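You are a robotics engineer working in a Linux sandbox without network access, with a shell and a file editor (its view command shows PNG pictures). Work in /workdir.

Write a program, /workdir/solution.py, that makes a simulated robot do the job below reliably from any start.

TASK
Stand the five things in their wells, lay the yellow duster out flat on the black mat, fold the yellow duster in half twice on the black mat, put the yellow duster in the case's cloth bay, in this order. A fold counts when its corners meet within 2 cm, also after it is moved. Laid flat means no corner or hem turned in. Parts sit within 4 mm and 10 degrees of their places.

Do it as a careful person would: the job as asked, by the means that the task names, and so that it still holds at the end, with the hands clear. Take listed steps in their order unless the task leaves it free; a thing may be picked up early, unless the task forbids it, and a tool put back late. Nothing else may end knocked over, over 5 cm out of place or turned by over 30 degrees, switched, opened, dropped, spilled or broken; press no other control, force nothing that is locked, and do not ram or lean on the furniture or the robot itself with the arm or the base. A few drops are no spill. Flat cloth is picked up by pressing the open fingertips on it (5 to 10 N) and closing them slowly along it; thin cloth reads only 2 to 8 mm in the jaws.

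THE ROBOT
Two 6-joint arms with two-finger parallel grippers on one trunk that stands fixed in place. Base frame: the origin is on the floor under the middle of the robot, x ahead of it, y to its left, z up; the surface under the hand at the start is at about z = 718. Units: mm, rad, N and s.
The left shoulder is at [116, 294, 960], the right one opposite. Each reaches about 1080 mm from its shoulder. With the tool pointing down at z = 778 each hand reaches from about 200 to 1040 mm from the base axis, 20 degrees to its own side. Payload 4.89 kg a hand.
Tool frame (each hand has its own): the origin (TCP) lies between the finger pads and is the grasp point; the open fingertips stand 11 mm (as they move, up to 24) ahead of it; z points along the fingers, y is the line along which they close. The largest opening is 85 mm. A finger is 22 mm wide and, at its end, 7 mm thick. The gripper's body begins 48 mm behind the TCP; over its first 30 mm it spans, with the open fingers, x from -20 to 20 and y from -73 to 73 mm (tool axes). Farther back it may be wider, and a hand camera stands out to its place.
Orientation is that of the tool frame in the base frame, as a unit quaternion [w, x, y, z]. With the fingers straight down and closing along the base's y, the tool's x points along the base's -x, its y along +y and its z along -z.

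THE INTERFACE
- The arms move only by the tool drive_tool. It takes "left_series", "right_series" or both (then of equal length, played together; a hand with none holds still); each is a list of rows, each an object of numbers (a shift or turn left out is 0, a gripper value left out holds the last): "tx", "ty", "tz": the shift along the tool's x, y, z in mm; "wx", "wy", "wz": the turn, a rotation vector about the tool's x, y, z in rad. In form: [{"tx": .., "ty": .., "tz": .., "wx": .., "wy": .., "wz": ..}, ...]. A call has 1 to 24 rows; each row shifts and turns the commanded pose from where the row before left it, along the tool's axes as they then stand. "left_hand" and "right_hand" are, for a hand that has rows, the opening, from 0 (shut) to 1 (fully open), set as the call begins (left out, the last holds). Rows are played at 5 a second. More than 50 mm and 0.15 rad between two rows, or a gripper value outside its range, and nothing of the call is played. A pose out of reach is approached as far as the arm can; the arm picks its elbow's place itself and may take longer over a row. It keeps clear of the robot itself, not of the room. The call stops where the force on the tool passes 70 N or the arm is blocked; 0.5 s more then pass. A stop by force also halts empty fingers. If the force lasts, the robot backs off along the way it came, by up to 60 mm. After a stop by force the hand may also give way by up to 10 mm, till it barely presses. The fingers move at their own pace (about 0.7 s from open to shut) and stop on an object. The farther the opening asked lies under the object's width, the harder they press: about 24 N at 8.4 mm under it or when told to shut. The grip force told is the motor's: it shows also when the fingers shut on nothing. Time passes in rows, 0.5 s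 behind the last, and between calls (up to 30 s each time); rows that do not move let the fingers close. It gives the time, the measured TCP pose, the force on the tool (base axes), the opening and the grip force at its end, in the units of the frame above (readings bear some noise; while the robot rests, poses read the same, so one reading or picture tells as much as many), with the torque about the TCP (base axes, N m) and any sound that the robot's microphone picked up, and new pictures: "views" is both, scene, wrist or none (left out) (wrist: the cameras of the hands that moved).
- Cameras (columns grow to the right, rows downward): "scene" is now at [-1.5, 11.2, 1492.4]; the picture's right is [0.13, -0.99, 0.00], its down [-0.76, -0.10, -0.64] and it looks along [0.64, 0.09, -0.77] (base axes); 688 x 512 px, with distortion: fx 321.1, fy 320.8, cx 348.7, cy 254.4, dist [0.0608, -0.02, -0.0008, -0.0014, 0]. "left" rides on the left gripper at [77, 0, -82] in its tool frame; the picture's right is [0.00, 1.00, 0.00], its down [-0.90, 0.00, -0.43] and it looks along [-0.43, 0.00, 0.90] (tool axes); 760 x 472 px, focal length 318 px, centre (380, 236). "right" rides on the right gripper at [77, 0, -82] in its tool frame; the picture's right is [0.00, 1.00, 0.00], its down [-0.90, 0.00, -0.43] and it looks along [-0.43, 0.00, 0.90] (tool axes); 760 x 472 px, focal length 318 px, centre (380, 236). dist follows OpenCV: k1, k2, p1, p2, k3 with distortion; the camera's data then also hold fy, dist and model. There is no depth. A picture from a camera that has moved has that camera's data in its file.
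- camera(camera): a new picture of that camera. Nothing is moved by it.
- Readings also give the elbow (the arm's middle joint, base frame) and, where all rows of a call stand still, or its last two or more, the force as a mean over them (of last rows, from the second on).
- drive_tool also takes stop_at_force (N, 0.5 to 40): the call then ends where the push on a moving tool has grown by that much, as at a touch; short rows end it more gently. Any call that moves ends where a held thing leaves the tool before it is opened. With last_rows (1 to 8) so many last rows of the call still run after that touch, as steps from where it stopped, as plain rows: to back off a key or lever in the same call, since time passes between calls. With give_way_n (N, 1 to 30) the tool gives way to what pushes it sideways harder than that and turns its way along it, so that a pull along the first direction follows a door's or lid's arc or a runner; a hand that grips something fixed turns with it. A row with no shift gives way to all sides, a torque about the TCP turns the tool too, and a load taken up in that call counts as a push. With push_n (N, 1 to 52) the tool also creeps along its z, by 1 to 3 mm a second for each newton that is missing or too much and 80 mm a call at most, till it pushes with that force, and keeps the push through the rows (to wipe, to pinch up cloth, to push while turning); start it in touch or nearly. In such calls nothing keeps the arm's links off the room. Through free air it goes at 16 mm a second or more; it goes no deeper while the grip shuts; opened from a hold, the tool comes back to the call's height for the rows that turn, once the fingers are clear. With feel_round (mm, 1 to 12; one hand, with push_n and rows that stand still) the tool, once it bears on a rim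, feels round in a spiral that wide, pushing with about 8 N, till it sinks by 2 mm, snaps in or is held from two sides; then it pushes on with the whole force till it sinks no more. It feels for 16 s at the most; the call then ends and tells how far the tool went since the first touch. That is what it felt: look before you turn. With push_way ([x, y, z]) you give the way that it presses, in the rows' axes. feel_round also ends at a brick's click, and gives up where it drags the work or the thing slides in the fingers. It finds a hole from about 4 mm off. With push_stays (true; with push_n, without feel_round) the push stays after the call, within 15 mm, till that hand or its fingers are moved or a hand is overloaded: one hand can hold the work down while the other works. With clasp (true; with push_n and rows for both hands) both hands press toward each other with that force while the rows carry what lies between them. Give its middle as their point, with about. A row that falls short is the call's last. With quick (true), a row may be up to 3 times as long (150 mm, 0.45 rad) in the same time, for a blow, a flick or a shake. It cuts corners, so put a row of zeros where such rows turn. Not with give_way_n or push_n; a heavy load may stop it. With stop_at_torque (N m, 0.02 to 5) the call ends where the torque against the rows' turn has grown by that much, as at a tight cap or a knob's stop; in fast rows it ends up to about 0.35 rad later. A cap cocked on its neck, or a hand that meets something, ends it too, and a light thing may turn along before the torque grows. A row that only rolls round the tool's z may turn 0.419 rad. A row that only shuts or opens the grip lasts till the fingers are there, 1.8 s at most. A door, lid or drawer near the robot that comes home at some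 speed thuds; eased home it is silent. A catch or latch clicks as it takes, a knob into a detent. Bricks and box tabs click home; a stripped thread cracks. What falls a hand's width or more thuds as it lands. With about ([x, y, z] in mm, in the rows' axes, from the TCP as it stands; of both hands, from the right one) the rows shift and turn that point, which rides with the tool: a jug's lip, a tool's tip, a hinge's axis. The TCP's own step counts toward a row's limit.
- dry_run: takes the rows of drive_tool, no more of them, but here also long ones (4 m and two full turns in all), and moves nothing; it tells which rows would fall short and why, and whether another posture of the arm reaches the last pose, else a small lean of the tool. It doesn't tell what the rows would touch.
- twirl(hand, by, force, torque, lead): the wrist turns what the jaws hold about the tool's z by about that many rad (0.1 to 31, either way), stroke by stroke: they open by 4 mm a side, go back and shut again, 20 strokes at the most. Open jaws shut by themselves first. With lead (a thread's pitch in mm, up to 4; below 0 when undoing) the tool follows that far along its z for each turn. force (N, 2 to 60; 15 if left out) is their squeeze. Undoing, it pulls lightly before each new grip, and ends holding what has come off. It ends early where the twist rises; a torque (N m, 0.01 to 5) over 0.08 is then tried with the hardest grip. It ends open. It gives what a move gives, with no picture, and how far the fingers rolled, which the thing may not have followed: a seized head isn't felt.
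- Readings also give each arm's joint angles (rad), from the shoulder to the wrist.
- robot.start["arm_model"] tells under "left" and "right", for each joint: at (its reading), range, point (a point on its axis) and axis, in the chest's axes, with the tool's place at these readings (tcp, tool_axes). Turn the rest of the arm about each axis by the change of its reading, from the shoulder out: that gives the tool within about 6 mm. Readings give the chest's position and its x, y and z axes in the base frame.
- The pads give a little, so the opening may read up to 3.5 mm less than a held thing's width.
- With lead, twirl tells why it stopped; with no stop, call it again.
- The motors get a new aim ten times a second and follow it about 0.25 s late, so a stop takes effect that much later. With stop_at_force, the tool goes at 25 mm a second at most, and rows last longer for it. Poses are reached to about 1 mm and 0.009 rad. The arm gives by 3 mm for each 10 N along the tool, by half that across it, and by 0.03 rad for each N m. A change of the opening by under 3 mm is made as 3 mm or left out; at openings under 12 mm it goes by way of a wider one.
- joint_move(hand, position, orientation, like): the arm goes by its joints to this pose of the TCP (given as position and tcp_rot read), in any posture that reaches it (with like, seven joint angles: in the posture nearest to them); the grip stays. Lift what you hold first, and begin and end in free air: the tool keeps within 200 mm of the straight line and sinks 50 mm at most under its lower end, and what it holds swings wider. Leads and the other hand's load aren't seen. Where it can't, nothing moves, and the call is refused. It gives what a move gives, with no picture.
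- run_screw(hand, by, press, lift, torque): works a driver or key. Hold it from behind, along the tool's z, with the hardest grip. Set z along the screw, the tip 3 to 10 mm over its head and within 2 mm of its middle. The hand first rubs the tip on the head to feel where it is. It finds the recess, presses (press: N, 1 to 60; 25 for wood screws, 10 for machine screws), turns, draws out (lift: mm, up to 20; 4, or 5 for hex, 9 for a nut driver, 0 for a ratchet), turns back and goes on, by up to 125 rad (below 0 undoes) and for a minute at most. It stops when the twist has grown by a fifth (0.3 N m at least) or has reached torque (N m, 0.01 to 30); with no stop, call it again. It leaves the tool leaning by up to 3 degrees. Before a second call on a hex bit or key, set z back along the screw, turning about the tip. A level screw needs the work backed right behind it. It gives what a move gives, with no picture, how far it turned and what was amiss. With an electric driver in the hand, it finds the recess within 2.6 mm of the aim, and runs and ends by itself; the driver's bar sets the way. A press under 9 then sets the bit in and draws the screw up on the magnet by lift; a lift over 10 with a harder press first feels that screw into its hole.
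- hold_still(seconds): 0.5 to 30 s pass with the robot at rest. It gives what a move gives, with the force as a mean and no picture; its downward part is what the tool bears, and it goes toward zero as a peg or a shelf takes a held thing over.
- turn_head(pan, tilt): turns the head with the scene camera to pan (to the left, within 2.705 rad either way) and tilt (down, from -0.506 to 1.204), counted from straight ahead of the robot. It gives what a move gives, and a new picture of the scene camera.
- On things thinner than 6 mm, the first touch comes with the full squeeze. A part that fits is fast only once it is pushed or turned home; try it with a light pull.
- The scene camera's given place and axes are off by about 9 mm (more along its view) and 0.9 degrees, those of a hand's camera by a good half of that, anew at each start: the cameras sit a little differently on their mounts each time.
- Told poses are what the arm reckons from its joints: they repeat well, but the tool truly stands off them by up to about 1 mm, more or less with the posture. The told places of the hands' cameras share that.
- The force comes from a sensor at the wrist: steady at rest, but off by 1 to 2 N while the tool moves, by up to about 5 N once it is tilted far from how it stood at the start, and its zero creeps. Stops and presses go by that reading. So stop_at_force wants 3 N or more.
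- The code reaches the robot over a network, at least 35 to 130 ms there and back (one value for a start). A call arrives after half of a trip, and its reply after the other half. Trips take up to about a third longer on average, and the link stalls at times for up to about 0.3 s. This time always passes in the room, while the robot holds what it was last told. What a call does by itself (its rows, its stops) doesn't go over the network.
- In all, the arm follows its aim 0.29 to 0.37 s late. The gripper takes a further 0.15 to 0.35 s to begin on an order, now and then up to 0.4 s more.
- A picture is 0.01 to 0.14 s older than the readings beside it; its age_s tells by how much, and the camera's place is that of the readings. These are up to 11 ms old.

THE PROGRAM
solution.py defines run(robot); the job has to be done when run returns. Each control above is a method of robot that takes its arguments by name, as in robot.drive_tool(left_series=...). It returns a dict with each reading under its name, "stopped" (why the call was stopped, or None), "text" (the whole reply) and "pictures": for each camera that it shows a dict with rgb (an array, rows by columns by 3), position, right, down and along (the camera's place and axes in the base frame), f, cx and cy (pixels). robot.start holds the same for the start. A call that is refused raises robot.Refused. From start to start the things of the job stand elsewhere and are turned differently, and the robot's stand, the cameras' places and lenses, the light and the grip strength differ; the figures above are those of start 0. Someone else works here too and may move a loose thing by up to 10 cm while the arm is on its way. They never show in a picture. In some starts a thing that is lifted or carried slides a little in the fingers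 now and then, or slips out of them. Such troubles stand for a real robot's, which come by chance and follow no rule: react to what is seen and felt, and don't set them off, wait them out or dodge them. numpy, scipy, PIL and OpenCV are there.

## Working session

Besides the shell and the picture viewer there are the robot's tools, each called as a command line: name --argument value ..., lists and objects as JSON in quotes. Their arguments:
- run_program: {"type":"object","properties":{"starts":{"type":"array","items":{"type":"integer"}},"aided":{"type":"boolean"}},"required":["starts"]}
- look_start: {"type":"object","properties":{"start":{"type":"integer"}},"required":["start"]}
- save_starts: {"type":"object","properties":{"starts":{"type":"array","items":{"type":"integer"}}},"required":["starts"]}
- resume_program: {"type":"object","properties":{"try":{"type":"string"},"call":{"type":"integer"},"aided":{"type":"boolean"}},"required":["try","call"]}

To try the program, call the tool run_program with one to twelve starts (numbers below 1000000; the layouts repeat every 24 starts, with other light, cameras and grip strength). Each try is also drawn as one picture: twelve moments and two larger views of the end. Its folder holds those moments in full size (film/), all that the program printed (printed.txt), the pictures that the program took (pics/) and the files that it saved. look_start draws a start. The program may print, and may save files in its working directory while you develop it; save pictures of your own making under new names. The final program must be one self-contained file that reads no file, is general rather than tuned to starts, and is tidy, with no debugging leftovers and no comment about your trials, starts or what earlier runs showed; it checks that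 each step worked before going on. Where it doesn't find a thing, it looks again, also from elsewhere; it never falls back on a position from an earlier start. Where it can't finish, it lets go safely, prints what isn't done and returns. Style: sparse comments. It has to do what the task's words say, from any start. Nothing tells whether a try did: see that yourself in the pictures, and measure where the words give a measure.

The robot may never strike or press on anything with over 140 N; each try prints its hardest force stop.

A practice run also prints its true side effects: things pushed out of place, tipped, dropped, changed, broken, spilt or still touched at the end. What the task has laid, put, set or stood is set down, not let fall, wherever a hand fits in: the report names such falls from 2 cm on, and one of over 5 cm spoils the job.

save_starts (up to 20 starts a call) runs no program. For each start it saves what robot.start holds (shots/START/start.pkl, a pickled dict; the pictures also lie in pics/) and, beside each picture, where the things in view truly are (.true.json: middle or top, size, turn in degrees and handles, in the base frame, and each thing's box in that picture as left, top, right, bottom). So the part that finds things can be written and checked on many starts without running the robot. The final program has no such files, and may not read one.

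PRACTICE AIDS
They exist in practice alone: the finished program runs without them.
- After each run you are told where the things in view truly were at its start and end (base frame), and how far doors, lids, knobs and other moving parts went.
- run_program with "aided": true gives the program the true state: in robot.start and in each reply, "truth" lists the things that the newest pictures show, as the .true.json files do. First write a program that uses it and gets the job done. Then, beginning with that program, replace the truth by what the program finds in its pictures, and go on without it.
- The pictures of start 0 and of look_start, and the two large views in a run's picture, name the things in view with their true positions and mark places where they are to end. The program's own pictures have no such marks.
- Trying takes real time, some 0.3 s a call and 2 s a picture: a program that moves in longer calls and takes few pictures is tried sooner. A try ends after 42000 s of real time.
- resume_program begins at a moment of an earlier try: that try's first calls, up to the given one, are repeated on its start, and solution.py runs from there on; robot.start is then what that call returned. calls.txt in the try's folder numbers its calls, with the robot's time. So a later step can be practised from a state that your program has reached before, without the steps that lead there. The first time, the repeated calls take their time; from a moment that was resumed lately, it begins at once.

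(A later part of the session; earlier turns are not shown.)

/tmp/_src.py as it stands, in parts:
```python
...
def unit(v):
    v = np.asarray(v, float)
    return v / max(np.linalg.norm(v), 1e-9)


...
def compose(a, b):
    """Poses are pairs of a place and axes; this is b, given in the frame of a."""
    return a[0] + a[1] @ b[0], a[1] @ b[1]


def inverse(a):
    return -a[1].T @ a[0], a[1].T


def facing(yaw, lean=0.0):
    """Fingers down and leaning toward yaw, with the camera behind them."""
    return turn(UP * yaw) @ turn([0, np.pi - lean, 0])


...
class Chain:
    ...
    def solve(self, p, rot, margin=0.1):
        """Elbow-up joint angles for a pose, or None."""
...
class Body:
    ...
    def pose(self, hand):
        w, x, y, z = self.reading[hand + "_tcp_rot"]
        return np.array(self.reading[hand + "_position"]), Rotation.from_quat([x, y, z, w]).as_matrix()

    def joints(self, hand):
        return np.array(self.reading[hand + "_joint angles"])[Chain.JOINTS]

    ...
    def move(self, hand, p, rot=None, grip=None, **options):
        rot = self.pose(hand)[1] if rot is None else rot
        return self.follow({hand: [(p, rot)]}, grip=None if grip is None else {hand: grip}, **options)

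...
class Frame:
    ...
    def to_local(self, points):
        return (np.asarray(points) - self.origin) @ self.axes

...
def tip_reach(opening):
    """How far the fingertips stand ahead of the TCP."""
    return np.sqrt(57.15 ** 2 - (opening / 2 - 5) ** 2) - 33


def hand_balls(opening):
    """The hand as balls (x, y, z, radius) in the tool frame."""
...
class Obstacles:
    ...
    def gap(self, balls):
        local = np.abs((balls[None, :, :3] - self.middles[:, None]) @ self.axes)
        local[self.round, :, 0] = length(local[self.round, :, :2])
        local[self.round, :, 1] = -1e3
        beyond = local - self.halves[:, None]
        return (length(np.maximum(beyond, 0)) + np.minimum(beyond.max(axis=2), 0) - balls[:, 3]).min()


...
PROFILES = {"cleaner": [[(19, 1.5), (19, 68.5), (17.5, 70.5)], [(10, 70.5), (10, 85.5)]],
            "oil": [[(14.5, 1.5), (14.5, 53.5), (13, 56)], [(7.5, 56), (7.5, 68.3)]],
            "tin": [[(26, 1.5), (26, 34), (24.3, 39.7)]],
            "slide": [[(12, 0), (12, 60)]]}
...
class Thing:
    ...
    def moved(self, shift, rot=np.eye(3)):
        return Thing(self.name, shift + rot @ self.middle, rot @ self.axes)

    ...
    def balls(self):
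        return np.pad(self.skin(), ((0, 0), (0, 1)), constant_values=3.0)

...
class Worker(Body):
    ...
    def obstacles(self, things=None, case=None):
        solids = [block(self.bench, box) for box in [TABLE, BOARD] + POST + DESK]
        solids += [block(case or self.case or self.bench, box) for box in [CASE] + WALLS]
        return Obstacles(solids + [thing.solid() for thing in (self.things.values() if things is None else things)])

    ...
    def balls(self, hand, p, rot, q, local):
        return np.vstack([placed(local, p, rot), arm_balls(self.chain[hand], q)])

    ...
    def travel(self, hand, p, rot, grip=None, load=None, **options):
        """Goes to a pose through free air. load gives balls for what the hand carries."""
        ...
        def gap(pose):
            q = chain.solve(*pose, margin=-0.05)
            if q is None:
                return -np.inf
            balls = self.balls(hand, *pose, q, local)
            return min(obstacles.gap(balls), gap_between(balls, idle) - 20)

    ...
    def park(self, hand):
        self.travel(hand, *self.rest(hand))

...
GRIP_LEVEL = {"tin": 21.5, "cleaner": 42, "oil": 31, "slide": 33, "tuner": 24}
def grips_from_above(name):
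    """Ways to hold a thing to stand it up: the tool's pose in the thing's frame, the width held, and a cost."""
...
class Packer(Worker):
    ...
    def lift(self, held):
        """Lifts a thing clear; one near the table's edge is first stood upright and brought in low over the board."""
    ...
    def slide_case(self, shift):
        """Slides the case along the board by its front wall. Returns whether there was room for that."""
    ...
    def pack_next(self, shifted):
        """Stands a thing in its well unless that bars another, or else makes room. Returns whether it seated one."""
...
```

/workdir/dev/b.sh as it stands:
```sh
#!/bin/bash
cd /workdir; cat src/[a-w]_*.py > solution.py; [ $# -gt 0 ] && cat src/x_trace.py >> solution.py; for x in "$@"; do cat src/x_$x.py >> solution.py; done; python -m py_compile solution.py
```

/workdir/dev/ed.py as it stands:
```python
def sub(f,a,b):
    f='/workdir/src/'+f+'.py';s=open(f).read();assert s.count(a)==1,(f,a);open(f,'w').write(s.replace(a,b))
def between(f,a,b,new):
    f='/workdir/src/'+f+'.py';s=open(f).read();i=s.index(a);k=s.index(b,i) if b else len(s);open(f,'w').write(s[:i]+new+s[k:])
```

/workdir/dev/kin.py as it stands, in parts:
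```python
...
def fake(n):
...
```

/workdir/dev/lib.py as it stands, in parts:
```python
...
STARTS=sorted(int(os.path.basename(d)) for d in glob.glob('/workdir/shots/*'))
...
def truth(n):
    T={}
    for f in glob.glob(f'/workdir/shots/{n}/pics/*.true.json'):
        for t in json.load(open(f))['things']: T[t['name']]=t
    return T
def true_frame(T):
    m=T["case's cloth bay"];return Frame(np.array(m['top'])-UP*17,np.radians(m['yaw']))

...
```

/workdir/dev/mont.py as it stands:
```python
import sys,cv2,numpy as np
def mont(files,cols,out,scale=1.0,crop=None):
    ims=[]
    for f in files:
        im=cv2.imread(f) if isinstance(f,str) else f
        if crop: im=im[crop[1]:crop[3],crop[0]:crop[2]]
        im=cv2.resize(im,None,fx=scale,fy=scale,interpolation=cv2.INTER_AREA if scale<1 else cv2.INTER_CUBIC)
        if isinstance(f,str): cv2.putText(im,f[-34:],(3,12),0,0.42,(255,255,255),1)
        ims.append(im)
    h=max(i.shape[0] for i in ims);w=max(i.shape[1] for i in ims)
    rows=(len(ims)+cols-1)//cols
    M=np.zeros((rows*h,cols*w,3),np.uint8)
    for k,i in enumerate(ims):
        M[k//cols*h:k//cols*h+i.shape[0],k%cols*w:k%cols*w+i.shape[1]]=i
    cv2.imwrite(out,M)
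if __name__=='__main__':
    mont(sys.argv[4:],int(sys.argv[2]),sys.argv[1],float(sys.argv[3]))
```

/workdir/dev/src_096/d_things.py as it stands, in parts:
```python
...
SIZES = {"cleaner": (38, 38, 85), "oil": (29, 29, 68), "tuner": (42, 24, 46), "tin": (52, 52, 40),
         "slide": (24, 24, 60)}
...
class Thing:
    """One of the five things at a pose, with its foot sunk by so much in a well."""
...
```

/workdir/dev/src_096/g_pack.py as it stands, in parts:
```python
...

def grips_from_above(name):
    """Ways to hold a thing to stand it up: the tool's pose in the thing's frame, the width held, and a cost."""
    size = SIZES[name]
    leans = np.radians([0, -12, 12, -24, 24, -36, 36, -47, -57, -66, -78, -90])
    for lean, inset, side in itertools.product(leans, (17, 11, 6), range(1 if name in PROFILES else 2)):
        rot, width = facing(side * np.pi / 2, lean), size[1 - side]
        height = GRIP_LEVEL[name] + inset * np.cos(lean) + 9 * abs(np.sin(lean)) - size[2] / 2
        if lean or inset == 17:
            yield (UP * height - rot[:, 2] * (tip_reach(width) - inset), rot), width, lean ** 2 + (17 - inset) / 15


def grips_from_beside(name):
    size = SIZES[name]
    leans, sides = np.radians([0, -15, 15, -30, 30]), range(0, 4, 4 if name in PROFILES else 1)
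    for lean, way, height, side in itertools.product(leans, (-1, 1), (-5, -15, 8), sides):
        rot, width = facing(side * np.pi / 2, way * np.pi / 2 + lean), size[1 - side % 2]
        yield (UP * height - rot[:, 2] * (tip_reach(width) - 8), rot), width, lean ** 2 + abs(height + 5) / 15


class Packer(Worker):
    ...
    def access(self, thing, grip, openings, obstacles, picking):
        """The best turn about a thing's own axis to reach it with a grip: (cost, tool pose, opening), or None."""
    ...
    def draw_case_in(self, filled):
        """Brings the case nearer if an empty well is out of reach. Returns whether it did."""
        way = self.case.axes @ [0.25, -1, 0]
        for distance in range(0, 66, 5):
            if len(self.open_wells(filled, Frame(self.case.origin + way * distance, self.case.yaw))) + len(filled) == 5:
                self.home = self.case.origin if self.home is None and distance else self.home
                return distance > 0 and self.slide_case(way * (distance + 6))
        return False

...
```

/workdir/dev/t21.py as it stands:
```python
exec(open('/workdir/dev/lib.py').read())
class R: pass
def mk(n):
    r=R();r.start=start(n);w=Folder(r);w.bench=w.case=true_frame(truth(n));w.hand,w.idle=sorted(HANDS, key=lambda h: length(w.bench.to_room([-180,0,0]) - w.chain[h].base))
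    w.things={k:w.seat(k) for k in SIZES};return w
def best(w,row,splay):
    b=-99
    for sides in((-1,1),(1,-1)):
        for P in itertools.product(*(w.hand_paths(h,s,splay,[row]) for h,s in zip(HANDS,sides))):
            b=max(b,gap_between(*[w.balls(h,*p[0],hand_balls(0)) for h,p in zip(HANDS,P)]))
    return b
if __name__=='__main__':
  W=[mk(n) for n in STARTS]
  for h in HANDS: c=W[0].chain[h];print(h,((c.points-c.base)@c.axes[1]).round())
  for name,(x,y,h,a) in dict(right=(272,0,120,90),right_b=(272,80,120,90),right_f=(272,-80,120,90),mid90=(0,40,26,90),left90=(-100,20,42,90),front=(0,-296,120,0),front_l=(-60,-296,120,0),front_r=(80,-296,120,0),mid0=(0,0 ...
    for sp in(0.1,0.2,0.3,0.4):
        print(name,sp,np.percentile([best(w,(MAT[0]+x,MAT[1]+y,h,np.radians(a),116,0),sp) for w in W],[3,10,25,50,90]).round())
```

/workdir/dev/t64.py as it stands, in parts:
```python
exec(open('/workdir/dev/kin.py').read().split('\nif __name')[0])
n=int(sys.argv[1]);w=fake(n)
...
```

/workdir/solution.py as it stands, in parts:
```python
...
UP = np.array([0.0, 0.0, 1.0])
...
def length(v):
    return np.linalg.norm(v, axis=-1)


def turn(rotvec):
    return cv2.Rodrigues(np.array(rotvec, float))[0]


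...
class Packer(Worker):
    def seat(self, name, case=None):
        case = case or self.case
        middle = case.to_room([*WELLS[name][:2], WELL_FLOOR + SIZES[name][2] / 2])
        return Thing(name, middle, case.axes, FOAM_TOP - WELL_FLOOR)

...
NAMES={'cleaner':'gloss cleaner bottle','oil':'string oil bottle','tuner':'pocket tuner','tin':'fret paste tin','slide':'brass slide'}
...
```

```bash
cd /workdir && dev/b.sh && awk 'length>120' solution.py; python -m pyflakes solution.py 2>&1 | head
```

```text
python3.13: No module named pyflakes
```

run_program --starts '[5020,5013,2009,2034,100]'

```text
start 5020: the program ran to its end; ended at 897 s after 360 calls; force stops 0; side effects: none; picture: runs/101_start5020/film.png
truly, at the start (base frame, mm): brass slide middle [885.0, 351.0, 759.0], turned -29.0 degrees; fret paste tin middle [1073.0, 366.0, 758.0], turned 80.0 degrees; pocket tuner middle [745.0, 300.0, 764.0], turned -163.0 degrees; gloss cleaner bottle middle [1024.0, 271.0, 784.0], turned -139.0 degrees; string oil bottle middle [943.0, 285.0, 775.0], turned -109.0 degrees; yellow duster middle [510.0, 85.0, 749.0], its own corners [[417.0, 64.0, 730.0], [510.0, 69.0, 730.0], [616.0, 48.0, 730.0], [456.0, 25.0, 730.0]], 27% lying open; black mat top [459.0, 91.0, 729.0], turned 5.0 degrees; case's cloth bay top [825.0, 92.0, 746.0], turned -175.0 degrees; coiled lead middle [410.0, -406.0, 1139.0], turned -85.0 degrees; coiled lead middle [490.0, -298.0, 1289.0], turned -175.0 degrees; coiled lead middle [509.0, -497.0, 1239.0], turned 5.0 degrees
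truly, at the end (base frame, mm): brass slide middle [968.0, 118.0, 783.0], turned -49.0 degrees; fret paste tin middle [1039.0, 124.0, 773.0], turned 1.0 degrees; pocket tuner middle [1001.0, 188.0, 776.0], turned -174.0 degrees; gloss cleaner bottle middle [1048.0, 47.0, 796.0], turned -150.0 degrees; string oil bottle middle [979.0, 41.0, 787.0], turned -127.0 degrees; yellow duster middle [825.0, 98.0, 750.0], its own corners [[748.0, 164.0, 748.0], [745.0, 164.0, 748.0], [753.0, 164.0, 755.0], [745.0, 159.0, 747.0]], 25% lying open; black mat top [459.0, 91.0, 729.0], turned 5.0 degrees; case's cloth bay top [825.0, 92.0, 746.0], turned -175.0 degrees; coiled lead middle [410.0, -406.0, 1139.0], turned -85.0 degrees; coiled lead middle [490.0, -298.0, 1289.0], turned -175.0 degrees; coiled lead middle [509.0, -497.0, 1239.0], turned 5.0 degrees
truly, parts that move: cassette winder crank turns from 0 (shut) to 360 (open) degrees: -0 at the start, -0 to -0 on the way, -0 at the end
Done: the five things stand in their wells and the duster lies folded in its bay.

start 5013: the program ran to its end; ended at 941 s after 441 calls; force stops 0; side effects: none; picture: runs/101_start5013/film.png
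truly, at the start (base frame, mm): brass slide middle [1060.0, 399.0, 771.0], turned 166.0 degrees; fret paste tin middle [722.0, 478.0, 756.0], turned -63.0 degrees; pocket tuner middle [1147.0, 406.0, 750.0], turned -16.0 degrees; gloss cleaner bottle middle [970.0, 456.0, 783.0], turned -157.0 degrees; string oil bottle middle [898.0, 457.0, 775.0], turned -2.0 degrees; yellow duster middle [472.0, 219.0, 745.0], its own corners [[390.0, 184.0, 730.0], [481.0, 238.0, 730.0], [598.0, 207.0, 730.0], [434.0, 127.0, 730.0]], 30% lying open; black mat top [481.0, 233.0, 729.0], turned 5.0 degrees; case's cloth bay top [848.0, 234.0, 746.0], turned -175.0 degrees; coiled lead middle [513.0, -156.0, 1289.0], turned -175.0 degrees; coiled lead middle [433.0, -264.0, 1139.0], turned -85.0 degrees; coiled lead middle [531.0, -355.0, 1239.0], turned 5.0 degrees
truly, at the end (base frame, mm): brass slide middle [991.0, 260.0, 783.0], turned 161.0 degrees; fret paste tin middle [1061.0, 266.0, 773.0], turned -78.0 degrees; pocket tuner middle [1147.0, 406.0, 750.0], turned -16.0 degrees; gloss cleaner bottle middle [1071.0, 189.0, 795.0], turned 157.0 degrees; string oil bottle middle [1001.0, 184.0, 787.0], turned -25.0 degrees; yellow duster middle [472.0, 219.0, 745.0], its own corners [[390.0, 184.0, 730.0], [481.0, 238.0, 730.0], [598.0, 207.0, 730.0], [434.0, 127.0, 730.0]], 30% lying open; black mat top [481.0, 233.0, 729.0], turned 5.0 degrees; case's cloth bay top [848.0, 234.0, 746.0], turned -175.0 degrees; coiled lead middle [433.0, -264.0, 1139.0], turned -85.0 degrees; coiled lead middle [531.0, -355.0, 1239.0], turned 5.0 degrees; coiled lead middle [513.0, -156.0, 1289.0], turned -175.0 degrees
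truly, parts that move: cassette winder crank turns from 0 (shut) to 360 (open) degrees: -0 at the start, -0 to -0 on the way, -0 at the end
Looking again: the tin slipped from the fingers.
Looking again: what is left can't be reached.
Looking again: what is left can't be reached.
Looking again: what is left can't be reached.
Looking again: what is left can't be reached.
Looking again: what is left can't be reached.
Looking again: what is left can't be reached.
Looking again: what is left can't be reached.
Looking again: what is left can't be reached.
Looking again: what is left can't be reached.
Looking again: what is left can't be reached.
Looking again: what is left can't be reached.
Looking again: what is left can't be reached.
Looking again: what is left can't be reached.
Looking again: what is left can't be reached.
Looking again: what is left can't be reached.
Looking again: what is left can't be reached.
Looking again: what is left can't be reached.
Looking again: what is left can't be reached.
Looking again: what is left can't be reached.
Stopped: not in its well: tuner. Not done: stand the five things in their wells; lay the duster flat; fold the duster in half; fold the duster again; put the duster in its bay with its corners together.

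start 2009: the program ran to its end; ended at 649 s after 307 calls; force stops 0; side effects: none; picture: runs/101_start2009/film.png
truly, at the start (base frame, mm): brass slide middle [928.0, 391.0, 760.0], turned 168.0 degrees; fret paste tin middle [1109.0, 370.0, 750.0], turned -97.0 degrees; pocket tuner middle [1115.0, 253.0, 753.0], turned 17.0 degrees; gloss cleaner bottle middle [869.0, 303.0, 784.0], turned -98.0 degrees; string oil bottle middle [670.0, 260.0, 776.0], turned 132.0 degrees; yellow duster middle [517.0, 94.0, 746.0], its own corners [[431.0, 64.0, 731.0], [525.0, 108.0, 731.0], [645.0, 88.0, 731.0], [476.0, 8.0, 731.0]], 31% lying open; black mat top [458.0, 104.0, 730.0], turned 6.0 degrees; case's cloth bay top [825.0, 113.0, 747.0], turned -174.0 degrees; coiled lead middle [420.0, -393.0, 1140.0], turned -84.0 degrees; coiled lead middle [498.0, -284.0, 1290.0], turned -174.0 degrees
truly, at the end (base frame, mm): brass slide middle [968.0, 140.0, 784.0], turned 149.0 degrees; fret paste tin middle [1038.0, 149.0, 774.0], turned -108.0 degrees; pocket tuner middle [1115.0, 253.0, 753.0], turned 17.0 degrees; gloss cleaner bottle middle [1048.0, 72.0, 796.0], turned -119.0 degrees; string oil bottle middle [980.0, 64.0, 788.0], turned 153.0 degrees; yellow duster middle [517.0, 94.0, 746.0], its own corners [[431.0, 64.0, 731.0], [525.0, 108.0, 731.0], [645.0, 88.0, 731.0], [476.0, 8.0, 731.0]], 31% lying open; black mat top [458.0, 104.0, 730.0], turned 6.0 degrees; case's cloth bay top [825.0, 113.0, 747.0], turned -174.0 degrees; coiled lead middle [420.0, -393.0, 1140.0], turned -84.0 degrees; coiled lead middle [498.0, -284.0, 1290.0], turned -174.0 degrees
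truly, parts that move: cassette winder crank turns from 0 (shut) to 360 (open) degrees: -0 at the start, -0 to -0 on the way, -0 at the end
Looking again: what is left can't be reached.
Looking again: what is left can't be reached.
Looking again: what is left can't be reached.
Looking again: what is left can't be reached.
Looking again: what is left can't be reached.
Looking again: what is left can't be reached.
Looking again: what is left can't be reached.
Looking again: what is left can't be reached.
Looking again: what is left can't be reached.
Looking again: what is left can't be reached.
Looking again: what is left can't be reached.
Looking again: what is left can't be reached.
Looking again: what is left can't be reached.
Looking again: what is left can't be reached.
Looking again: what is left can't be reached.
Looking again: what is left can't be reached.
Looking again: what is left can't be reached.
Looking again: what is left can't be reached.
Looking again: what is left can't be reached.
Looking again: what is left can't be reached.
Stopped: not in its well: tuner. Not done: stand the five things in their wells; lay the duster flat; fold the duster in half; fold the duster again; put the duster in its bay with its corners together.

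start 2034: the program ran to its end; ended at 1427 s after 496 calls; force stops 0; side effects: none; picture: runs/101_start2034/film.png
truly, at the start (base frame, mm): brass slide middle [1088.0, 172.0, 772.0], turned -76.0 degrees; fret paste tin middle [956.0, 263.0, 762.0], turned -179.0 degrees; pocket tuner middle [875.0, 204.0, 765.0], turned 65.0 degrees; gloss cleaner bottle middle [785.0, 255.0, 784.0], turned 171.0 degrees; string oil bottle middle [795.0, 178.0, 776.0], turned -108.0 degrees; yellow duster middle [562.0, 62.0, 746.0], its own corners [[481.0, 81.0, 731.0], [576.0, 64.0, 731.0], [674.0, -18.0, 731.0], [477.0, 10.0, 731.0]], 32% lying open; black mat top [510.0, 60.0, 730.0], turned 0.0 degrees; case's cloth bay top [875.0, 27.0, 747.0], turned -180.0 degrees; coiled lead middle [416.0, -430.0, 1140.0], turned -90.0 degrees; coiled lead middle [506.0, -330.0, 1290.0], turned -180.0 degrees; care case job board middle [945.0, 85.0, 736.0], turned -180.0 degrees
truly, at the end (base frame, mm): brass slide middle [1021.0, 39.0, 784.0], turned -86.0 degrees; fret paste tin middle [971.0, 235.0, 762.0], turned 176.0 degrees; pocket tuner middle [1062.0, 106.0, 783.0], turned -180.0 degrees; gloss cleaner bottle middle [796.0, 236.0, 784.0], turned 171.0 degrees; string oil bottle middle [1024.0, -38.0, 788.0], turned 111.0 degrees; yellow duster middle [562.0, 62.0, 746.0], its own corners [[481.0, 81.0, 731.0], [576.0, 64.0, 731.0], [674.0, -18.0, 731.0], [477.0, 10.0, 731.0]], 32% lying open; black mat top [510.0, 60.0, 730.0], turned 0.0 degrees; case's cloth bay top [875.0, 27.0, 747.0], turned -180.0 degrees; coiled lead middle [416.0, -430.0, 1140.0], turned -90.0 degrees; coiled lead middle [506.0, -330.0, 1290.0], turned -180.0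 degrees; coiled lead middle [506.0, -530.0, 1240.0], turned 0.0 degrees
truly, parts that move: cassette winder crank turns from 0 (shut) to 360 (open) degrees: -0 at the start, -0 to -0 on the way, -0 at the end
Looking again: what is left can't be reached.
Looking again: what is left can't be reached.
Looking again: what is left can't be reached.
Looking again: what is left can't be reached.
Looking again: what is left can't be reached.
Looking again: what is left can't be reached.
Looking again: what is left can't be reached.
Looking again: what is left can't be reached.
Looking again: what is left can't be reached.
Looking again: what is left can't be reached.
Looking again: what is left can't be reached.
Looking again: what is left can't be reached.
Looking again: what is left can't be reached.
Stopped: not in its well: cleaner, tuner, tin. Not done: stand the five things in their wells; lay the duster flat; fold the duster in half; fold the duster again; put the duster in its bay with its corners together.

start 100: the program ran to its end; ended at 913 s after 358 calls; force stops 0; side effects: none; picture: runs/101_start100/film.png
truly, at the start (base frame, mm): brass slide middle [885.0, 351.0, 760.0], turned -29.0 degrees; fret paste tin middle [1073.0, 366.0, 758.0], turned 80.0 degrees; pocket tuner middle [745.0, 300.0, 765.0], turned -163.0 degrees; gloss cleaner bottle middle [1024.0, 271.0, 784.0], turned -139.0 degrees; string oil bottle middle [942.0, 285.0, 776.0], turned -109.0 degrees; yellow duster middle [510.0, 85.0, 750.0], its own corners [[417.0, 64.0, 731.0], [510.0, 69.0, 731.0], [616.0, 48.0, 731.0], [456.0, 26.0, 731.0]], 27% lying open; black mat top [459.0, 91.0, 730.0], turned 5.0 degrees; case's cloth bay top [825.0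, 92.0, 747.0], turned -175.0 degrees; coiled lead middle [490.0, -298.0, 1290.0], turned -175.0 degrees; coiled lead middle [410.0, -406.0, 1140.0], turned -85.0 degrees
truly, at the end (base frame, mm): brass slide middle [967.0, 118.0, 784.0], turned -50.0 degrees; fret paste tin middle [1038.0, 125.0, 774.0], turned 22.0 degrees; pocket tuner middle [1001.0, 187.0, 777.0], turned -175.0 degrees; gloss cleaner bottle middle [1049.0, 48.0, 796.0], turned -148.0 degrees; string oil bottle middle [978.0, 42.0, 788.0], turned -127.0 degrees; yellow duster middle [821.0, 96.0, 750.0], its own corners [[739.0, 159.0, 748.0], [737.0, 153.0, 748.0], [748.0, 157.0, 758.0], [738.0, 158.0, 753.0]], 26% lying open; black mat top [459.0, 91.0, 730.0], turned 5.0 degrees; case's cloth bay top [825.0, 92.0, 747.0], turned -175.0 degrees; coiled lead middle [410.0, -406.0, 1140.0], turned -85.0 degrees; coiled lead middle [490.0, -299.0, 1290.0], turned -175.0 degrees
truly, parts that move: cassette winder crank turns from 0 (shut) to 360 (open) degrees: -0 at the start, -0 to -0 on the way, -0 at the end
Done: the five things stand in their wells and the duster lies folded in its bay.
```

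```bash
cd /workdir && cp solution.py dev/solution_101.py && rm -rf dev/src_101 && cp -r src dev/src_101 && sed -n 1,75p src/d_things.py && cat > dev/t67.py <<'E'
exec(open('/workdir/dev/t21.py').read().split('\nif __name')[0])
def things(n):
    T=truth(n);return {k:Thing(k,np.array(T[v]['centre'],float),turn(UP*np.radians(T[v]['yaw']))) for k,v in NAMES.items() if v in T}
if __name__=='__main__':
  w=mk(5013);c=w.chain['left'];print(c.base,w.chain['right'].base,c.upper,c.fore,c.link,c.hand,c.side,c.range)
  out=[]
  for n in STARTS:
    w=mk(n);c=w.chain[w.hand];th=things(n)
    if th: out.append((round(max(length((t.middle-c.base)[:2]) for t in th.values())),max(th,key=lambda k:length((th[k].middle-c.base)[:2])),round(max(length((w.seat(k).middle-c.base)[:2]) for k in SIZES)),n))
  print(sorted(out)[::-1][:16]);print(sorted(out,key=lambda o:-o[2])[:16]);print(len(out))
E
python dev/t67.py
```

```text
# ---------------------------------------------------------------- the five things

SIZES = {"cleaner": (38, 38, 85), "oil": (29, 29, 68), "tuner": (42, 24, 46), "tin": (52, 52, 40),
         "slide": (24, 24, 60)}
# Round things as convex parts, each a list of (radius, height); the first part is the coloured one.
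PROFILES = {"cleaner": [[(19, 1.5), (19, 68.5), (17.5, 70.5)], [(10, 70.5), (10, 85.5)]],
            "oil": [[(14.5, 1.5), (14.5, 53.5), (13, 56)], [(7.5, 56), (7.5, 68.3)]],
            "tin": [[(26, 1.5), (26, 34), (24.3, 39.7)]],
            "slide": [[(12, 0), (12, 60)]]}
TOP_RINGS = {"tin": 23.2, "slide": 9.3}


def ramp(value, low, high):
    return np.clip((value - low) / (high - low), 0, 1)


def tint(name, colours):
    """How much white-balanced colours look like those of a thing, from 0 to 1."""
    logs = np.log(colours + 12)
    a, b = logs[..., 0] - logs[..., 1], logs[..., 1] - logs[..., 2]
    if name == "cleaner":
        return ramp(-b, 0.08, 0.2) * ramp(-a, -0.08, 0.02)
    if name == "oil":
        return ramp(-a, 0.03, 0.18) * ramp(b, 0.08, 0.16)
    if name == "tuner":
        return ramp(-b, 0.1, 0.22) * ramp(a, 0.06, 0.16)
    if name == "tin":
        return ramp(a + 0.3 * b, 0.42, 0.55) * ramp(b, 0.06, 0.14) * ramp(a - b, -0.3, -0.05)
    return ramp(b, 0.27, 0.42) * ramp(b - a, -0.18, -0.03) * ramp(a, -0.05, 0.05)


def yellowness(colours):
    return (colours[..., :2].min(axis=-1) - colours[..., 2]) / (colours.max(axis=-1) + 10)


class Thing:
    """One of the five things at a pose, with its foot sunk by so much in a well."""

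    def __init__(self, name, middle, axes, sunk=0.0):
        self.name, self.middle, self.axes, self.sunk = name, np.asarray(middle, float), axes, sunk
        self.half = np.array(SIZES[name]) / 2
        self.round = name in PROFILES

    def solid(self):
        return self.middle, self.axes, self.half, self.round

    def moved(self, shift, rot=np.eye(3)):
        return Thing(self.name, shift + rot @ self.middle, rot @ self.axes)

    def to_room(self, local):
        return self.middle + np.maximum(local, [-np.inf, -np.inf, self.sunk - self.half[2]]) @ self.axes.T

    def skin(self, parts=None, around=12, levels=4):
        """Points all over its surface."""
        if not self.round:
            cube = np.array(list(itertools.product(np.linspace(-1, 1, levels + 1), repeat=3)))
            return self.to_room(cube[np.sum(np.abs(cube) == 1, axis=1) >= 2] * self.half)
        ring = np.array([heading(a) for a in np.linspace(0, 2 * np.pi, around, endpoint=False)])
        rings = [ring * r + UP * (z - self.half[2]) for part in PROFILES[self.name][:parts]
                 for r, z in list(np.linspace(part[0], part[1], levels)) + part[2:]]
        return self.to_room(np.vstack(rings))

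    def balls(self):
        return np.pad(self.skin(), ((0, 0), (0, 1)), constant_values=3.0)

    def meets(self, other):
        return Obstacles([self.solid()]).gap(other.balls()) < 0

    def crown(self, eye):
        """Points of the cap, lid, display or bore that are seen from eye."""
        eye = (eye - self.middle) @ self.axes + UP * self.half[2]
        points = np.array([(-1, -1, 0), (-1, 1, 0), (1, -1, 0), (1, 1, 0)]) * self.half
        parts = PROFILES.get(self.name, ())
[ 60. 420. 960.] [  60. -420.  960.] 425.0110496100622 391.99226966888074 99.91997554362824 242.02010995959117 -133.96862966648794 [[-2.97  2.97]
 [-1.66  1.95]
 [ 0.03  2.86]
 [-1.15  4.76]
 [-2.97  2.97]
 [-3.05  3.05]]
[(1087, 'tuner', 1037, 5013), (1068, 'tuner', 1048, 2009), (1057, 'slide', 1130, 2034), (1015, 'tin', 1056, 100), (1014, 'tin', 1056, 5020), (1002, 'tuner', 1021, 4004), (1002, 'tuner', 1021, 20), (976, 'tin', 1052, 2031), (975, 'tuner', 1051, 2036), (975, 'tin', 1051, 5007), (975, 'tin', 1051, 2007), (975, 'tin', 1051, 15), (970, 'tuner', 1060, 92), (964, 'tuner', 1030, 2033), (964, 'cleaner', 996, 1003), (963, 'tuner', 1030, 5009)]
[(1057, 'slide', 1130, 2034), (917, 'slide', 1112, 2021), (883, 'oil', 1101, 2003), (883, 'oil', 1101, 5003), (957, 'slide', 1099, 47), (957, 'slide', 1099, 2015), (957, 'slide', 1099, 5015), (930, 'tuner', 1082, 1000), (930, 'tuner', 1082, 2008), (956, 'cleaner', 1080, 43), (956, 'cleaner', 1080, 2011), (956, 'cleaner', 1079, 19), (956, 'cleaner', 1079, 67), (956, 'cleaner', 1079, 2035), (956, 'cleaner', 1079, 5011), (927, 'tin', 1062, 3)]
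113
```

View /workdir/runs/101_start2034/film.png

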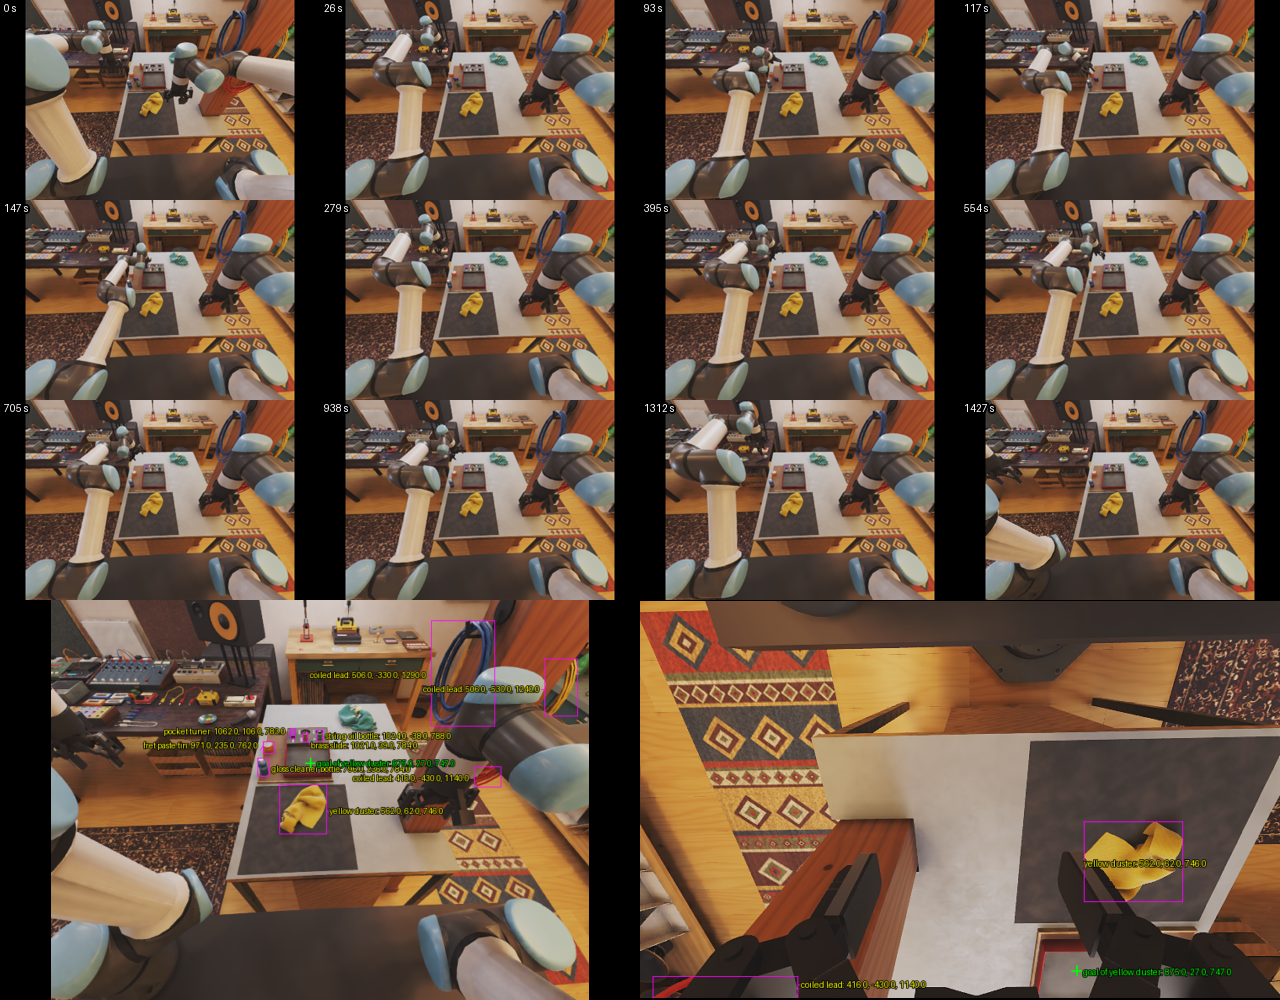

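```bash
cd /workdir && python - <<'E'
exec(open('/workdir/dev/ed.py').read())
between('g_pack','def grips_from_above','def grips_from_beside','''def grips_from_above(name):
    """Ways to hold a thing to stand it up: the tool's pose in the thing's frame, the width held, and a cost.

    At arm's length a box is taken by its near end, even askew, since the jaws turn it straight.
    """
    size = SIZES[name]
    leans = np.radians([0, -12, 12, -24, 24, -36, 36, -47, -57, -66, -78, -90])
    holds = list(itertools.product(leans, (17, 11, 6), range(1 if name in PROFILES else 2)))
    holds += [] if name in PROFILES else itertools.product(leans[-5:-1], (0, -7), (0, -0.16, 0.16))
    for lean, inset, side in holds:
        rot, width = facing(side * np.pi / 2, lean), size[1 - round(side)]
        height = GRIP_LEVEL[name] + inset * np.cos(lean) + 9 * abs(np.sin(lean)) - size[2] / 2
        cost = lean ** 2 + (17 - inset) / 15 + 3 * abs(side - round(side))
        if lean or inset == 17:
            yield (UP * height - rot[:, 2] * (tip_reach(width) - inset), rot), width, cost


''')
sub('g_pack','''        way = self.case.axes @ [0.25, -1, 0]
        for distance in range(0, 66, 5):''','''        for way, distance in itertools.product([(0.25, -1, 0), (0.85, -0.5, 0)] @ self.case.axes.T, range(0, 66, 5)):''')
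E
cat > dev/kp.py <<'E'
# kinematic run of the packing plan on true poses
exec(open('/workdir/dev/kin.py').read().split('\nif __name')[0])
def things(n):
    T=truth(n);return {k:Thing(k,np.array(T[v]['centre'],float),turn(UP*np.radians(T[v]['yaw']))) for k,v in NAMES.items() if v in T}
def sim(n):
    w=fake(n);w.things=things(n);todo=list(w.things);t0=time.time()
    for k in SIZES:
        if k not in w.things: w.things[k]=w.seat(k)
    def pick(name,pose,o,wd):
        w.travel(w.hand,pose[0]+unit(UP-pose[1][:,2])*65,pose[1],grip=o);w.move(w.hand,*pose,grip=wd)
        w.log.append('%s(%d,e%.2f'%(name,np.degrees(np.arccos(min(1,-pose[1][2,2]))),w.joints(w.hand)[2]))
        h=w.things.pop(name).moved(*inverse(pose));w.lift(h);return h
    def put(h,wd,pose,goal):
        try: w.travel(w.hand,pose[0]+UP*(goal.sunk+24),pose[1],load=h.balls())
        except Trouble: w.log.append('!way')
        w.move(w.hand,*pose);w.log.append('>e%.2f)'%w.joints(w.hand)[2]+'* '[goal.sunk>0]);w.things[h.name]=goal;w.move(w.hand,pose[0]+unit(UP*1.5-pose[1][:,2])*60)
    sc=w.slide_case
    def slide(s): r=sc(s);w.log.append('case%s%s '%((s@w.case.axes)[:2].round(),r));return r
    w.pick,w.put,w.slide_case=pick,put,slide;sh=collections.Counter()
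    try:
        w.park(w.idle)
        for _ in range(14):
            if all(map(w.seated,SIZES)):
                if w.home is not None: w.slide_case(w.home-w.case.origin)
                break
            w.pack_next(sh)
        else: w.log.append('!LOOP')
    except Trouble as e: w.log.append('!'+str(e))
    return '%d %s %ds'%(n,''.join(w.log),time.time()-t0)
if __name__=='__main__':
    for n in map(int,sys.argv[1:]): print(sim(n),flush=True)
E
(timeout 560 python dev/kp.py 5013 2009 5003 > /tmp/o1 &  timeout 560 python dev/kp.py 2034 2021 > /tmp/o2; wait); cat /tmp/o1 /tmp/o2
```

```text
5013 tin(36,e2.04>e0.61) cleaner(36,e1.15>e0.41) oil(24,e1.35>e0.68) slide(24,e0.41>e0.86) !what is left can't be reached 3s
2009 tin(36,e0.20>e0.60) cleaner(36,e1.57>e0.23) oil(24,e2.06>e0.57) slide(11,e1.04>e0.48) !what is left can't be reached 23s
5003 tin(36,e0.49>e0.34) oil(46,e0.56>e0.43) slide(24,e0.94>e0.48) tuner(24,e1.68>e0.51) case[  6. -26.]True cleaner(57,e1.86>e0.28) case[-6. 26.]True  12s
2034 oil(46,e0.63>e0.24) slide(46,e0.36>e0.61) tuner(47,e0.45>e0.42) case[ 56. -33.]True tin(36,e1.18>e0.42) cleaner(47,e0.58>e0.31) case[-56.  33.]True  8s
2021 tin(36,e1.31>e0.23) oil(46,e0.54>e0.22) slide(24,e1.01>e0.35) tuner(36,e1.59>e0.50) case[  9. -36.]True cleaner(57,e1.86>e0.28) case[-9. 36.]True  4s
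```

save_starts --starts '[7000,7001,7002,7003,7004,7005,7006,7007,7008,7009,7010,7011,7012,7013,7014,7015,7016,7017,7018,7019]'

```text
shots/7000: start.pkl, pics/000_scene.true.json, pics/000_right.true.json, pics/000_left.true.json
shots/7001: start.pkl, pics/000_scene.true.json, pics/000_right.true.json, pics/000_left.true.json
shots/7002: start.pkl, pics/000_scene.true.json, pics/000_right.true.json, pics/000_left.true.json
shots/7003: start.pkl, pics/000_scene.true.json, pics/000_right.true.json, pics/000_left.true.json
shots/7004: start.pkl, pics/000_scene.true.json, pics/000_right.true.json, pics/000_left.true.json
shots/7005: start.pkl, pics/000_scene.true.json, pics/000_right.true.json, pics/000_left.true.json
shots/7006: start.pkl, pics/000_scene.true.json, pics/000_right.true.json, pics/000_left.true.json
shots/7007: start.pkl, pics/000_scene.true.json, pics/000_right.true.json, pics/000_left.true.json
shots/7008: start.pkl, pics/000_scene.true.json, pics/000_right.true.json, pics/000_left.true.json
shots/7009: start.pkl, pics/000_scene.true.json, pics/000_right.true.json, pics/000_left.true.json
shots/7010: start.pkl, pics/000_scene.true.json, pics/000_right.true.json, pics/000_left.true.json
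shots/7011: start.pkl, pics/000_scene.true.json, pics/000_right.true.json, pics/000_left.true.json
shots/7012: start.pkl, pics/000_scene.true.json, pics/000_right.true.json, pics/000_left.true.json
shots/7013: start.pkl, pics/000_scene.true.json, pics/000_right.true.json, pics/000_left.true.json
shots/7014: start.pkl, pics/000_scene.true.json, pics/000_right.true.json, pics/000_left.true.json
shots/7015: start.pkl, pics/000_scene.true.json, pics/000_right.true.json, pics/000_left.true.json
shots/7016: start.pkl, pics/000_scene.true.json, pics/000_right.true.json, pics/000_left.true.json
shots/7017: start.pkl, pics/000_scene.true.json, pics/000_right.true.json, pics/000_left.true.json
shots/7018: start.pkl, pics/000_scene.true.json, pics/000_right.true.json, pics/000_left.true.json
shots/7019: start.pkl, pics/000_scene.true.json, pics/000_right.true.json, pics/000_left.true.json
```

```bash
cd /workdir && cat > dev/t68.py <<'E'
exec(open('/workdir/dev/kp.py').read().split('\nif __name')[0].replace("exec(open('/workdir/dev/kin.py').read().split('\\nif __name')[0])","exec(open('/workdir/dev/kin.py').read().split('\\nif __name')[0])"))
for n in 5013,2009:
    w=fake(n);t=things(n)['tuner'];del w.things['tuner'];O=w.obstacles();c=w.chain['left'];print(n,w.bench.to_local(t.middle))
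    for inset in (6,-7,-12):
      for lean in (-47,-57,-66,-78,-90):
        row=[]
        for tw in (-.7,-.5,-.25,0,.25,.5):
            l=np.radians(lean);rot=facing(tw,l);h=24+inset*np.cos(l)+9*abs(np.sin(l))-23;g=(UP*h-rot[:,2]*(tip_reach(24)-inset),rot);r='-'
            for a in 0,np.pi:
                P=compose((t.middle,t.axes@turn(UP*a)),g);q=c.solve(*P,.03)
                if q is not None: r='e%.2f/%.1f/%d'%(q[2],q[3],O.gap(w.balls('left',*P,q,hand_balls(50))))
            row.append(r)
        print(inset,lean,*row)
E
python dev/t68.py
cat > dev/t69.py <<'E'
exec(open('/workdir/dev/lib.py').read())
D=collections.defaultdict(list)
for n in STARTS:
    F=true_frame(truth(n));D[n%24].append((round(np.degrees(F.yaw)),round(F.origin[0]),round(F.origin[1]),n))
for k in range(24): print(k,[(*a,len(list(g))) for a,g in itertools.groupby(sorted(D[k]),key=lambda r:r[:3])])
E
python dev/t69.py
```

```text
5013 [-312.85 -145.29   21.  ]
6 -47 - - - - - -
6 -57 - - - - - -
6 -66 - - - - - -
6 -78 - - - - - -
6 -90 - - - - - -
-7 -47 - - - - e0.17/2.6/5 -
-7 -57 - - - e0.25/2.8/3 - -
-7 -66 - - - e0.17/3.0/-15 - -
-7 -78 - - - - - -
-7 -90 - - - - - -
-12 -47 - - - e0.13/2.5/9 e0.25/2.6/3 -
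-12 -57 - - - e0.32/2.8/4 - -
-12 -66 - - - e0.27/3.0/-15 - -
-12 -78 - - - - - -
-12 -90 - - - - - -
2009 [-303.05 -108.92   23.  ]
6 -47 e0.30/2.6/1 e0.35/2.7/3 - - - -
6 -57 e0.40/2.9/-3 e0.45/3.0/-2 - - - -
6 -66 e0.35/3.1/-13 - - - - -
6 -78 - - - - - -
6 -90 - - - - - -
-7 -47 e0.42/2.7/0 e0.47/2.7/1 - - - -
-7 -57 e0.51/3.0/-3 e0.56/3.0/-3 - e0.23/2.8/-1 - -
-7 -66 e0.48/3.2/-13 - - - - -
-7 -78 - - - - - -
-7 -90 - - - - - -
-12 -47 e0.46/2.7/-2 e0.50/2.8/-1 - e0.18/2.6/4 - -
-12 -57 e0.55/3.0/-6 e0.59/3.0/-5 - e0.30/2.8/-2 - -
-12 -66 e0.52/3.2/-13 - - e0.20/3.0/-36 - -
-12 -78 - - - - - -
-12 -90 - - - - - -
0 [(-131, 895, 266, 7)]
1 [(-141, 845, 327, 2), (-141, 908, 249, 5)]
2 [(-139, 894, 159, 4)]
3 [(-133, 926, 280, 4)]
4 [(-175, 825, 92, 2), (-130, 910, 259, 4)]
5 [(-133, 831, 114, 3), (-133, 970, 189, 1)]
6 [(-136, 874, 249, 4)]
7 [(-135, 876, 209, 4)]
8 [(-130, 880, 196, 3), (-130, 912, 234, 2)]
9 [(-132, 864, 318, 5)]
10 [(-136, 881, 99, 2), (-136, 883, 241, 3)]
11 [(-138, 812, 418, 1), (-138, 865, 61, 4), (-138, 865, 62, 1), (-138, 939, 128, 2)]
12 [(-131, 853, 315, 1), (-131, 862, 174, 3)]
13 [(-136, 806, 438, 1), (-136, 868, 83, 3)]
14 [(-132, 862, 305, 4)]
15 [(-133, 909, 187, 4)]
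16 [(-132, 788, 465, 1), (-132, 875, 115, 3), (-132, 942, 189, 2)]
17 [(-174, 825, 113, 1), (-129, 903, 281, 5)]
18 [(-180, 875, 27, 1), (-135, 883, 355, 2), (-135, 883, 356, 3)]
19 [(-141, 846, 366, 2), (-141, 879, 7, 6)]
20 [(-133, 848, 103, 6), (-133, 862, -320, 2), (-133, 914, 247, 1), (-133, 916, 176, 2)]
21 [(-175, 848, 234, 1), (-130, 864, 343, 3), (-130, 864, 344, 1)]
22 [(-135, 876, 363, 5)]
23 [(-129, 847, 421, 3), (-129, 901, 249, 1), (-129, 971, 257, 3)]
```

```bash
cd /workdir && sed -i 's/leans\[-5:-1\], (0, -7), (0, -0.16, 0.16)/np.radians([-47, -52, -57]), (0, -7, -12), (0, -0.1, 0.1)/' src/g_pack.py && cat > dev/t68.py <<'E'
exec(open('/workdir/dev/kp.py').read().split('\nif __name')[0])
for n in 5013,2009:
    w=fake(n);t=things(n)['tuner'];del w.things['tuner'];O=w.obstacles();c=w.chain['left'];print(n,w.bench.to_local(t.middle),len(hand_balls(0)))
    for g,wd,cost in grips_from_above('tuner'):
        for a in 0,np.pi:
            P=compose((t.middle,t.axes@turn(UP*a)),g);q=c.solve(*P,.03)
            if q is not None:
                B=w.balls('left',*P,q,hand_balls(wd+16));G=np.array([O.gap(b[None]) for b in B]);i=G.argmin()
                print(round(cost,2),g[0],'e%.2f'%q[2],G.min().round(1),i,w.bench.to_local(B[i,:3]).round(),B[i,3],bool(w.access(t,g,[wd+26,wd+16,wd+8],O,True)),bool(w.access(w.seat('tuner'),g,[wd+10],O,False)))
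E
python dev/t68.py; python dev/kp.py 5013 2009
```

```text
5013 [-312.85 -145.29   21.  ] 50
2.57 [22.19  3.51 23.76] e0.15 6.1 13 [-254. -119.   63.] 13.0 True False
2.61 [26.12 -0.   23.76] e0.13 10.8 13 [-247. -130.   63.] 13.0 True False
2.91 [25.8   4.09 23.76] e0.24 6.3 13 [-251. -120.   63.] 13.0 True False
2.26 [18.46  2.92 22.7 ] e0.17 2.4 13 [-256. -118.   59.] 13.0 False False
2.42 [24.21  0.   22.7 ] e0.19 7.9 13 [-248. -130.   59.] 13.0 True False
2.72 [23.91  3.79 22.7 ] e0.29 2.7 13 [-251. -120.   59.] 13.0 True False
2.76 [28.15  0.   22.7 ] e0.27 8.9 13 [-244. -131.   59.] 13.0 True False
3.06 [27.8  4.4 22.7] e0.35 3.0 13 [-247. -120.   59.] 13.0 True False
2.12 [19.89  0.   21.47] e0.09 4.4 13 [-251. -128.   55.] 13.0 True False
2.42 [19.65  3.11 21.47] e0.23 -1.3 13 [-254. -119.   55.] 13.0 False False
2.59 [25.76  0.   21.47] e0.25 6.1 13 [-245. -131.   55.] 13.0 True False
2.89 [25.45  4.03 21.47] e0.33 -0.8 13 [-248. -120.   55.] 13.0 False False
2.92 [29.96  0.   21.47] e0.32 7.3 13 [-241. -132.   55.] 13.0 True False
3.22 [29.59 -4.69 21.47] e0.07 10.6 0 [-285. -134.   25.] 3.7 True False
3.22 [29.59  4.69 21.47] e0.39 -0.4 13 [-244. -121.   55.] 13.0 False False
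2009 [-303.05 -108.92   23.  ] 50
2.11 [17.13 -2.71 23.76] e0.26 6.9 12 [-270.  -80.   52.] 8.0 True False
2.57 [22.19 -3.51 23.76] e0.34 3.1 12 [-265.  -80.   52.] 8.0 True False
2.61 [26.12 -0.   23.76] e0.18 4.1 12 [-267.  -73.   52.] 8.0 False True
2.91 [25.8  -4.09 23.76] e0.39 1.2 12 [-262.  -79.   52.] 8.0 False False
2.26 [18.46 -2.92 22.7 ] e0.34 4.0 13 [-255.  -69.   61.] 13.0 False False
2.42 [24.21  0.   22.7 ] e0.20 3.7 12 [-268.  -74.   50.] 8.0 False True
2.72 [23.91 -3.79 22.7 ] e0.41 -0.2 12 [-263.  -80.   50.] 8.0 False False
2.76 [28.15  0.   22.7 ] e0.27 0.6 12 [-264.  -73.   50.] 8.0 False True
3.06 [27.8 -4.4 22.7] e0.45 -2.0 12 [-259.  -79.   50.] 8.0 False False
2.42 [19.65 -3.11 21.47] e0.36 -3.2 79 [ -20. -112.   85.] 44.0 False False
2.59 [25.76  0.   21.47] e0.23 0.0 13 [-253.  -61.   57.] 13.0 False True
2.89 [25.45 -4.03 21.47] e0.43 -3.5 12 [-261.  -79.   47.] 8.0 False False
2.92 [29.96  0.   21.47] e0.30 -2.7 12 [-262.  -72.   47.] 8.0 False True
3.22 [29.59 -4.69 21.47] e0.48 -4.8 12 [-257.  -79.   47.] 8.0 False False
5013 tin(36,e2.04>e0.61) cleaner(36,e1.15>e0.41) oil(24,e1.35>e0.68) slide(24,e0.41>e0.86) tuner(52,e0.27>e2.11)*tuner(24,e1.88>e0.69)  2s
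2009 tin(36,e0.20>e0.60) cleaner(36,e1.57>e0.23) oil(24,e2.06>e0.57) slide(11,e1.04>e0.48) tuner(46,e0.26>e0.51)*tuner(24,e1.92>e0.71)  22s
```

```bash
cd /workdir && sed -n 8,28p src/g_pack.py && dev/b.sh && awk 'length>120' solution.py
```

```text
def grips_from_above(name):
    """Ways to hold a thing to stand it up: the tool's pose in the thing's frame, the width held, and a cost.

    At arm's length a box is taken by its near end, even askew, since the jaws turn it straight.
    """
    size = SIZES[name]
    leans = np.radians([0, -12, 12, -24, 24, -36, 36, -47, -57, -66, -78, -90])
    holds = list(itertools.product(leans, (17, 11, 6), range(1 if name in PROFILES else 2)))
    holds += [] if name in PROFILES else itertools.product(np.radians([-47, -52, -57]), (0, -7, -12), (0, -0.1, 0.1))
    for lean, inset, side in holds:
        rot, width = facing(side * np.pi / 2, lean), size[1 - round(side)]
        height = GRIP_LEVEL[name] + inset * np.cos(lean) + 9 * abs(np.sin(lean)) - size[2] / 2
        cost = lean ** 2 + (17 - inset) / 15 + 3 * abs(side - round(side))
        if lean or inset == 17:
            yield (UP * height - rot[:, 2] * (tip_reach(width) - inset), rot), width, cost


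def grips_from_beside(name):
    size = SIZES[name]
```

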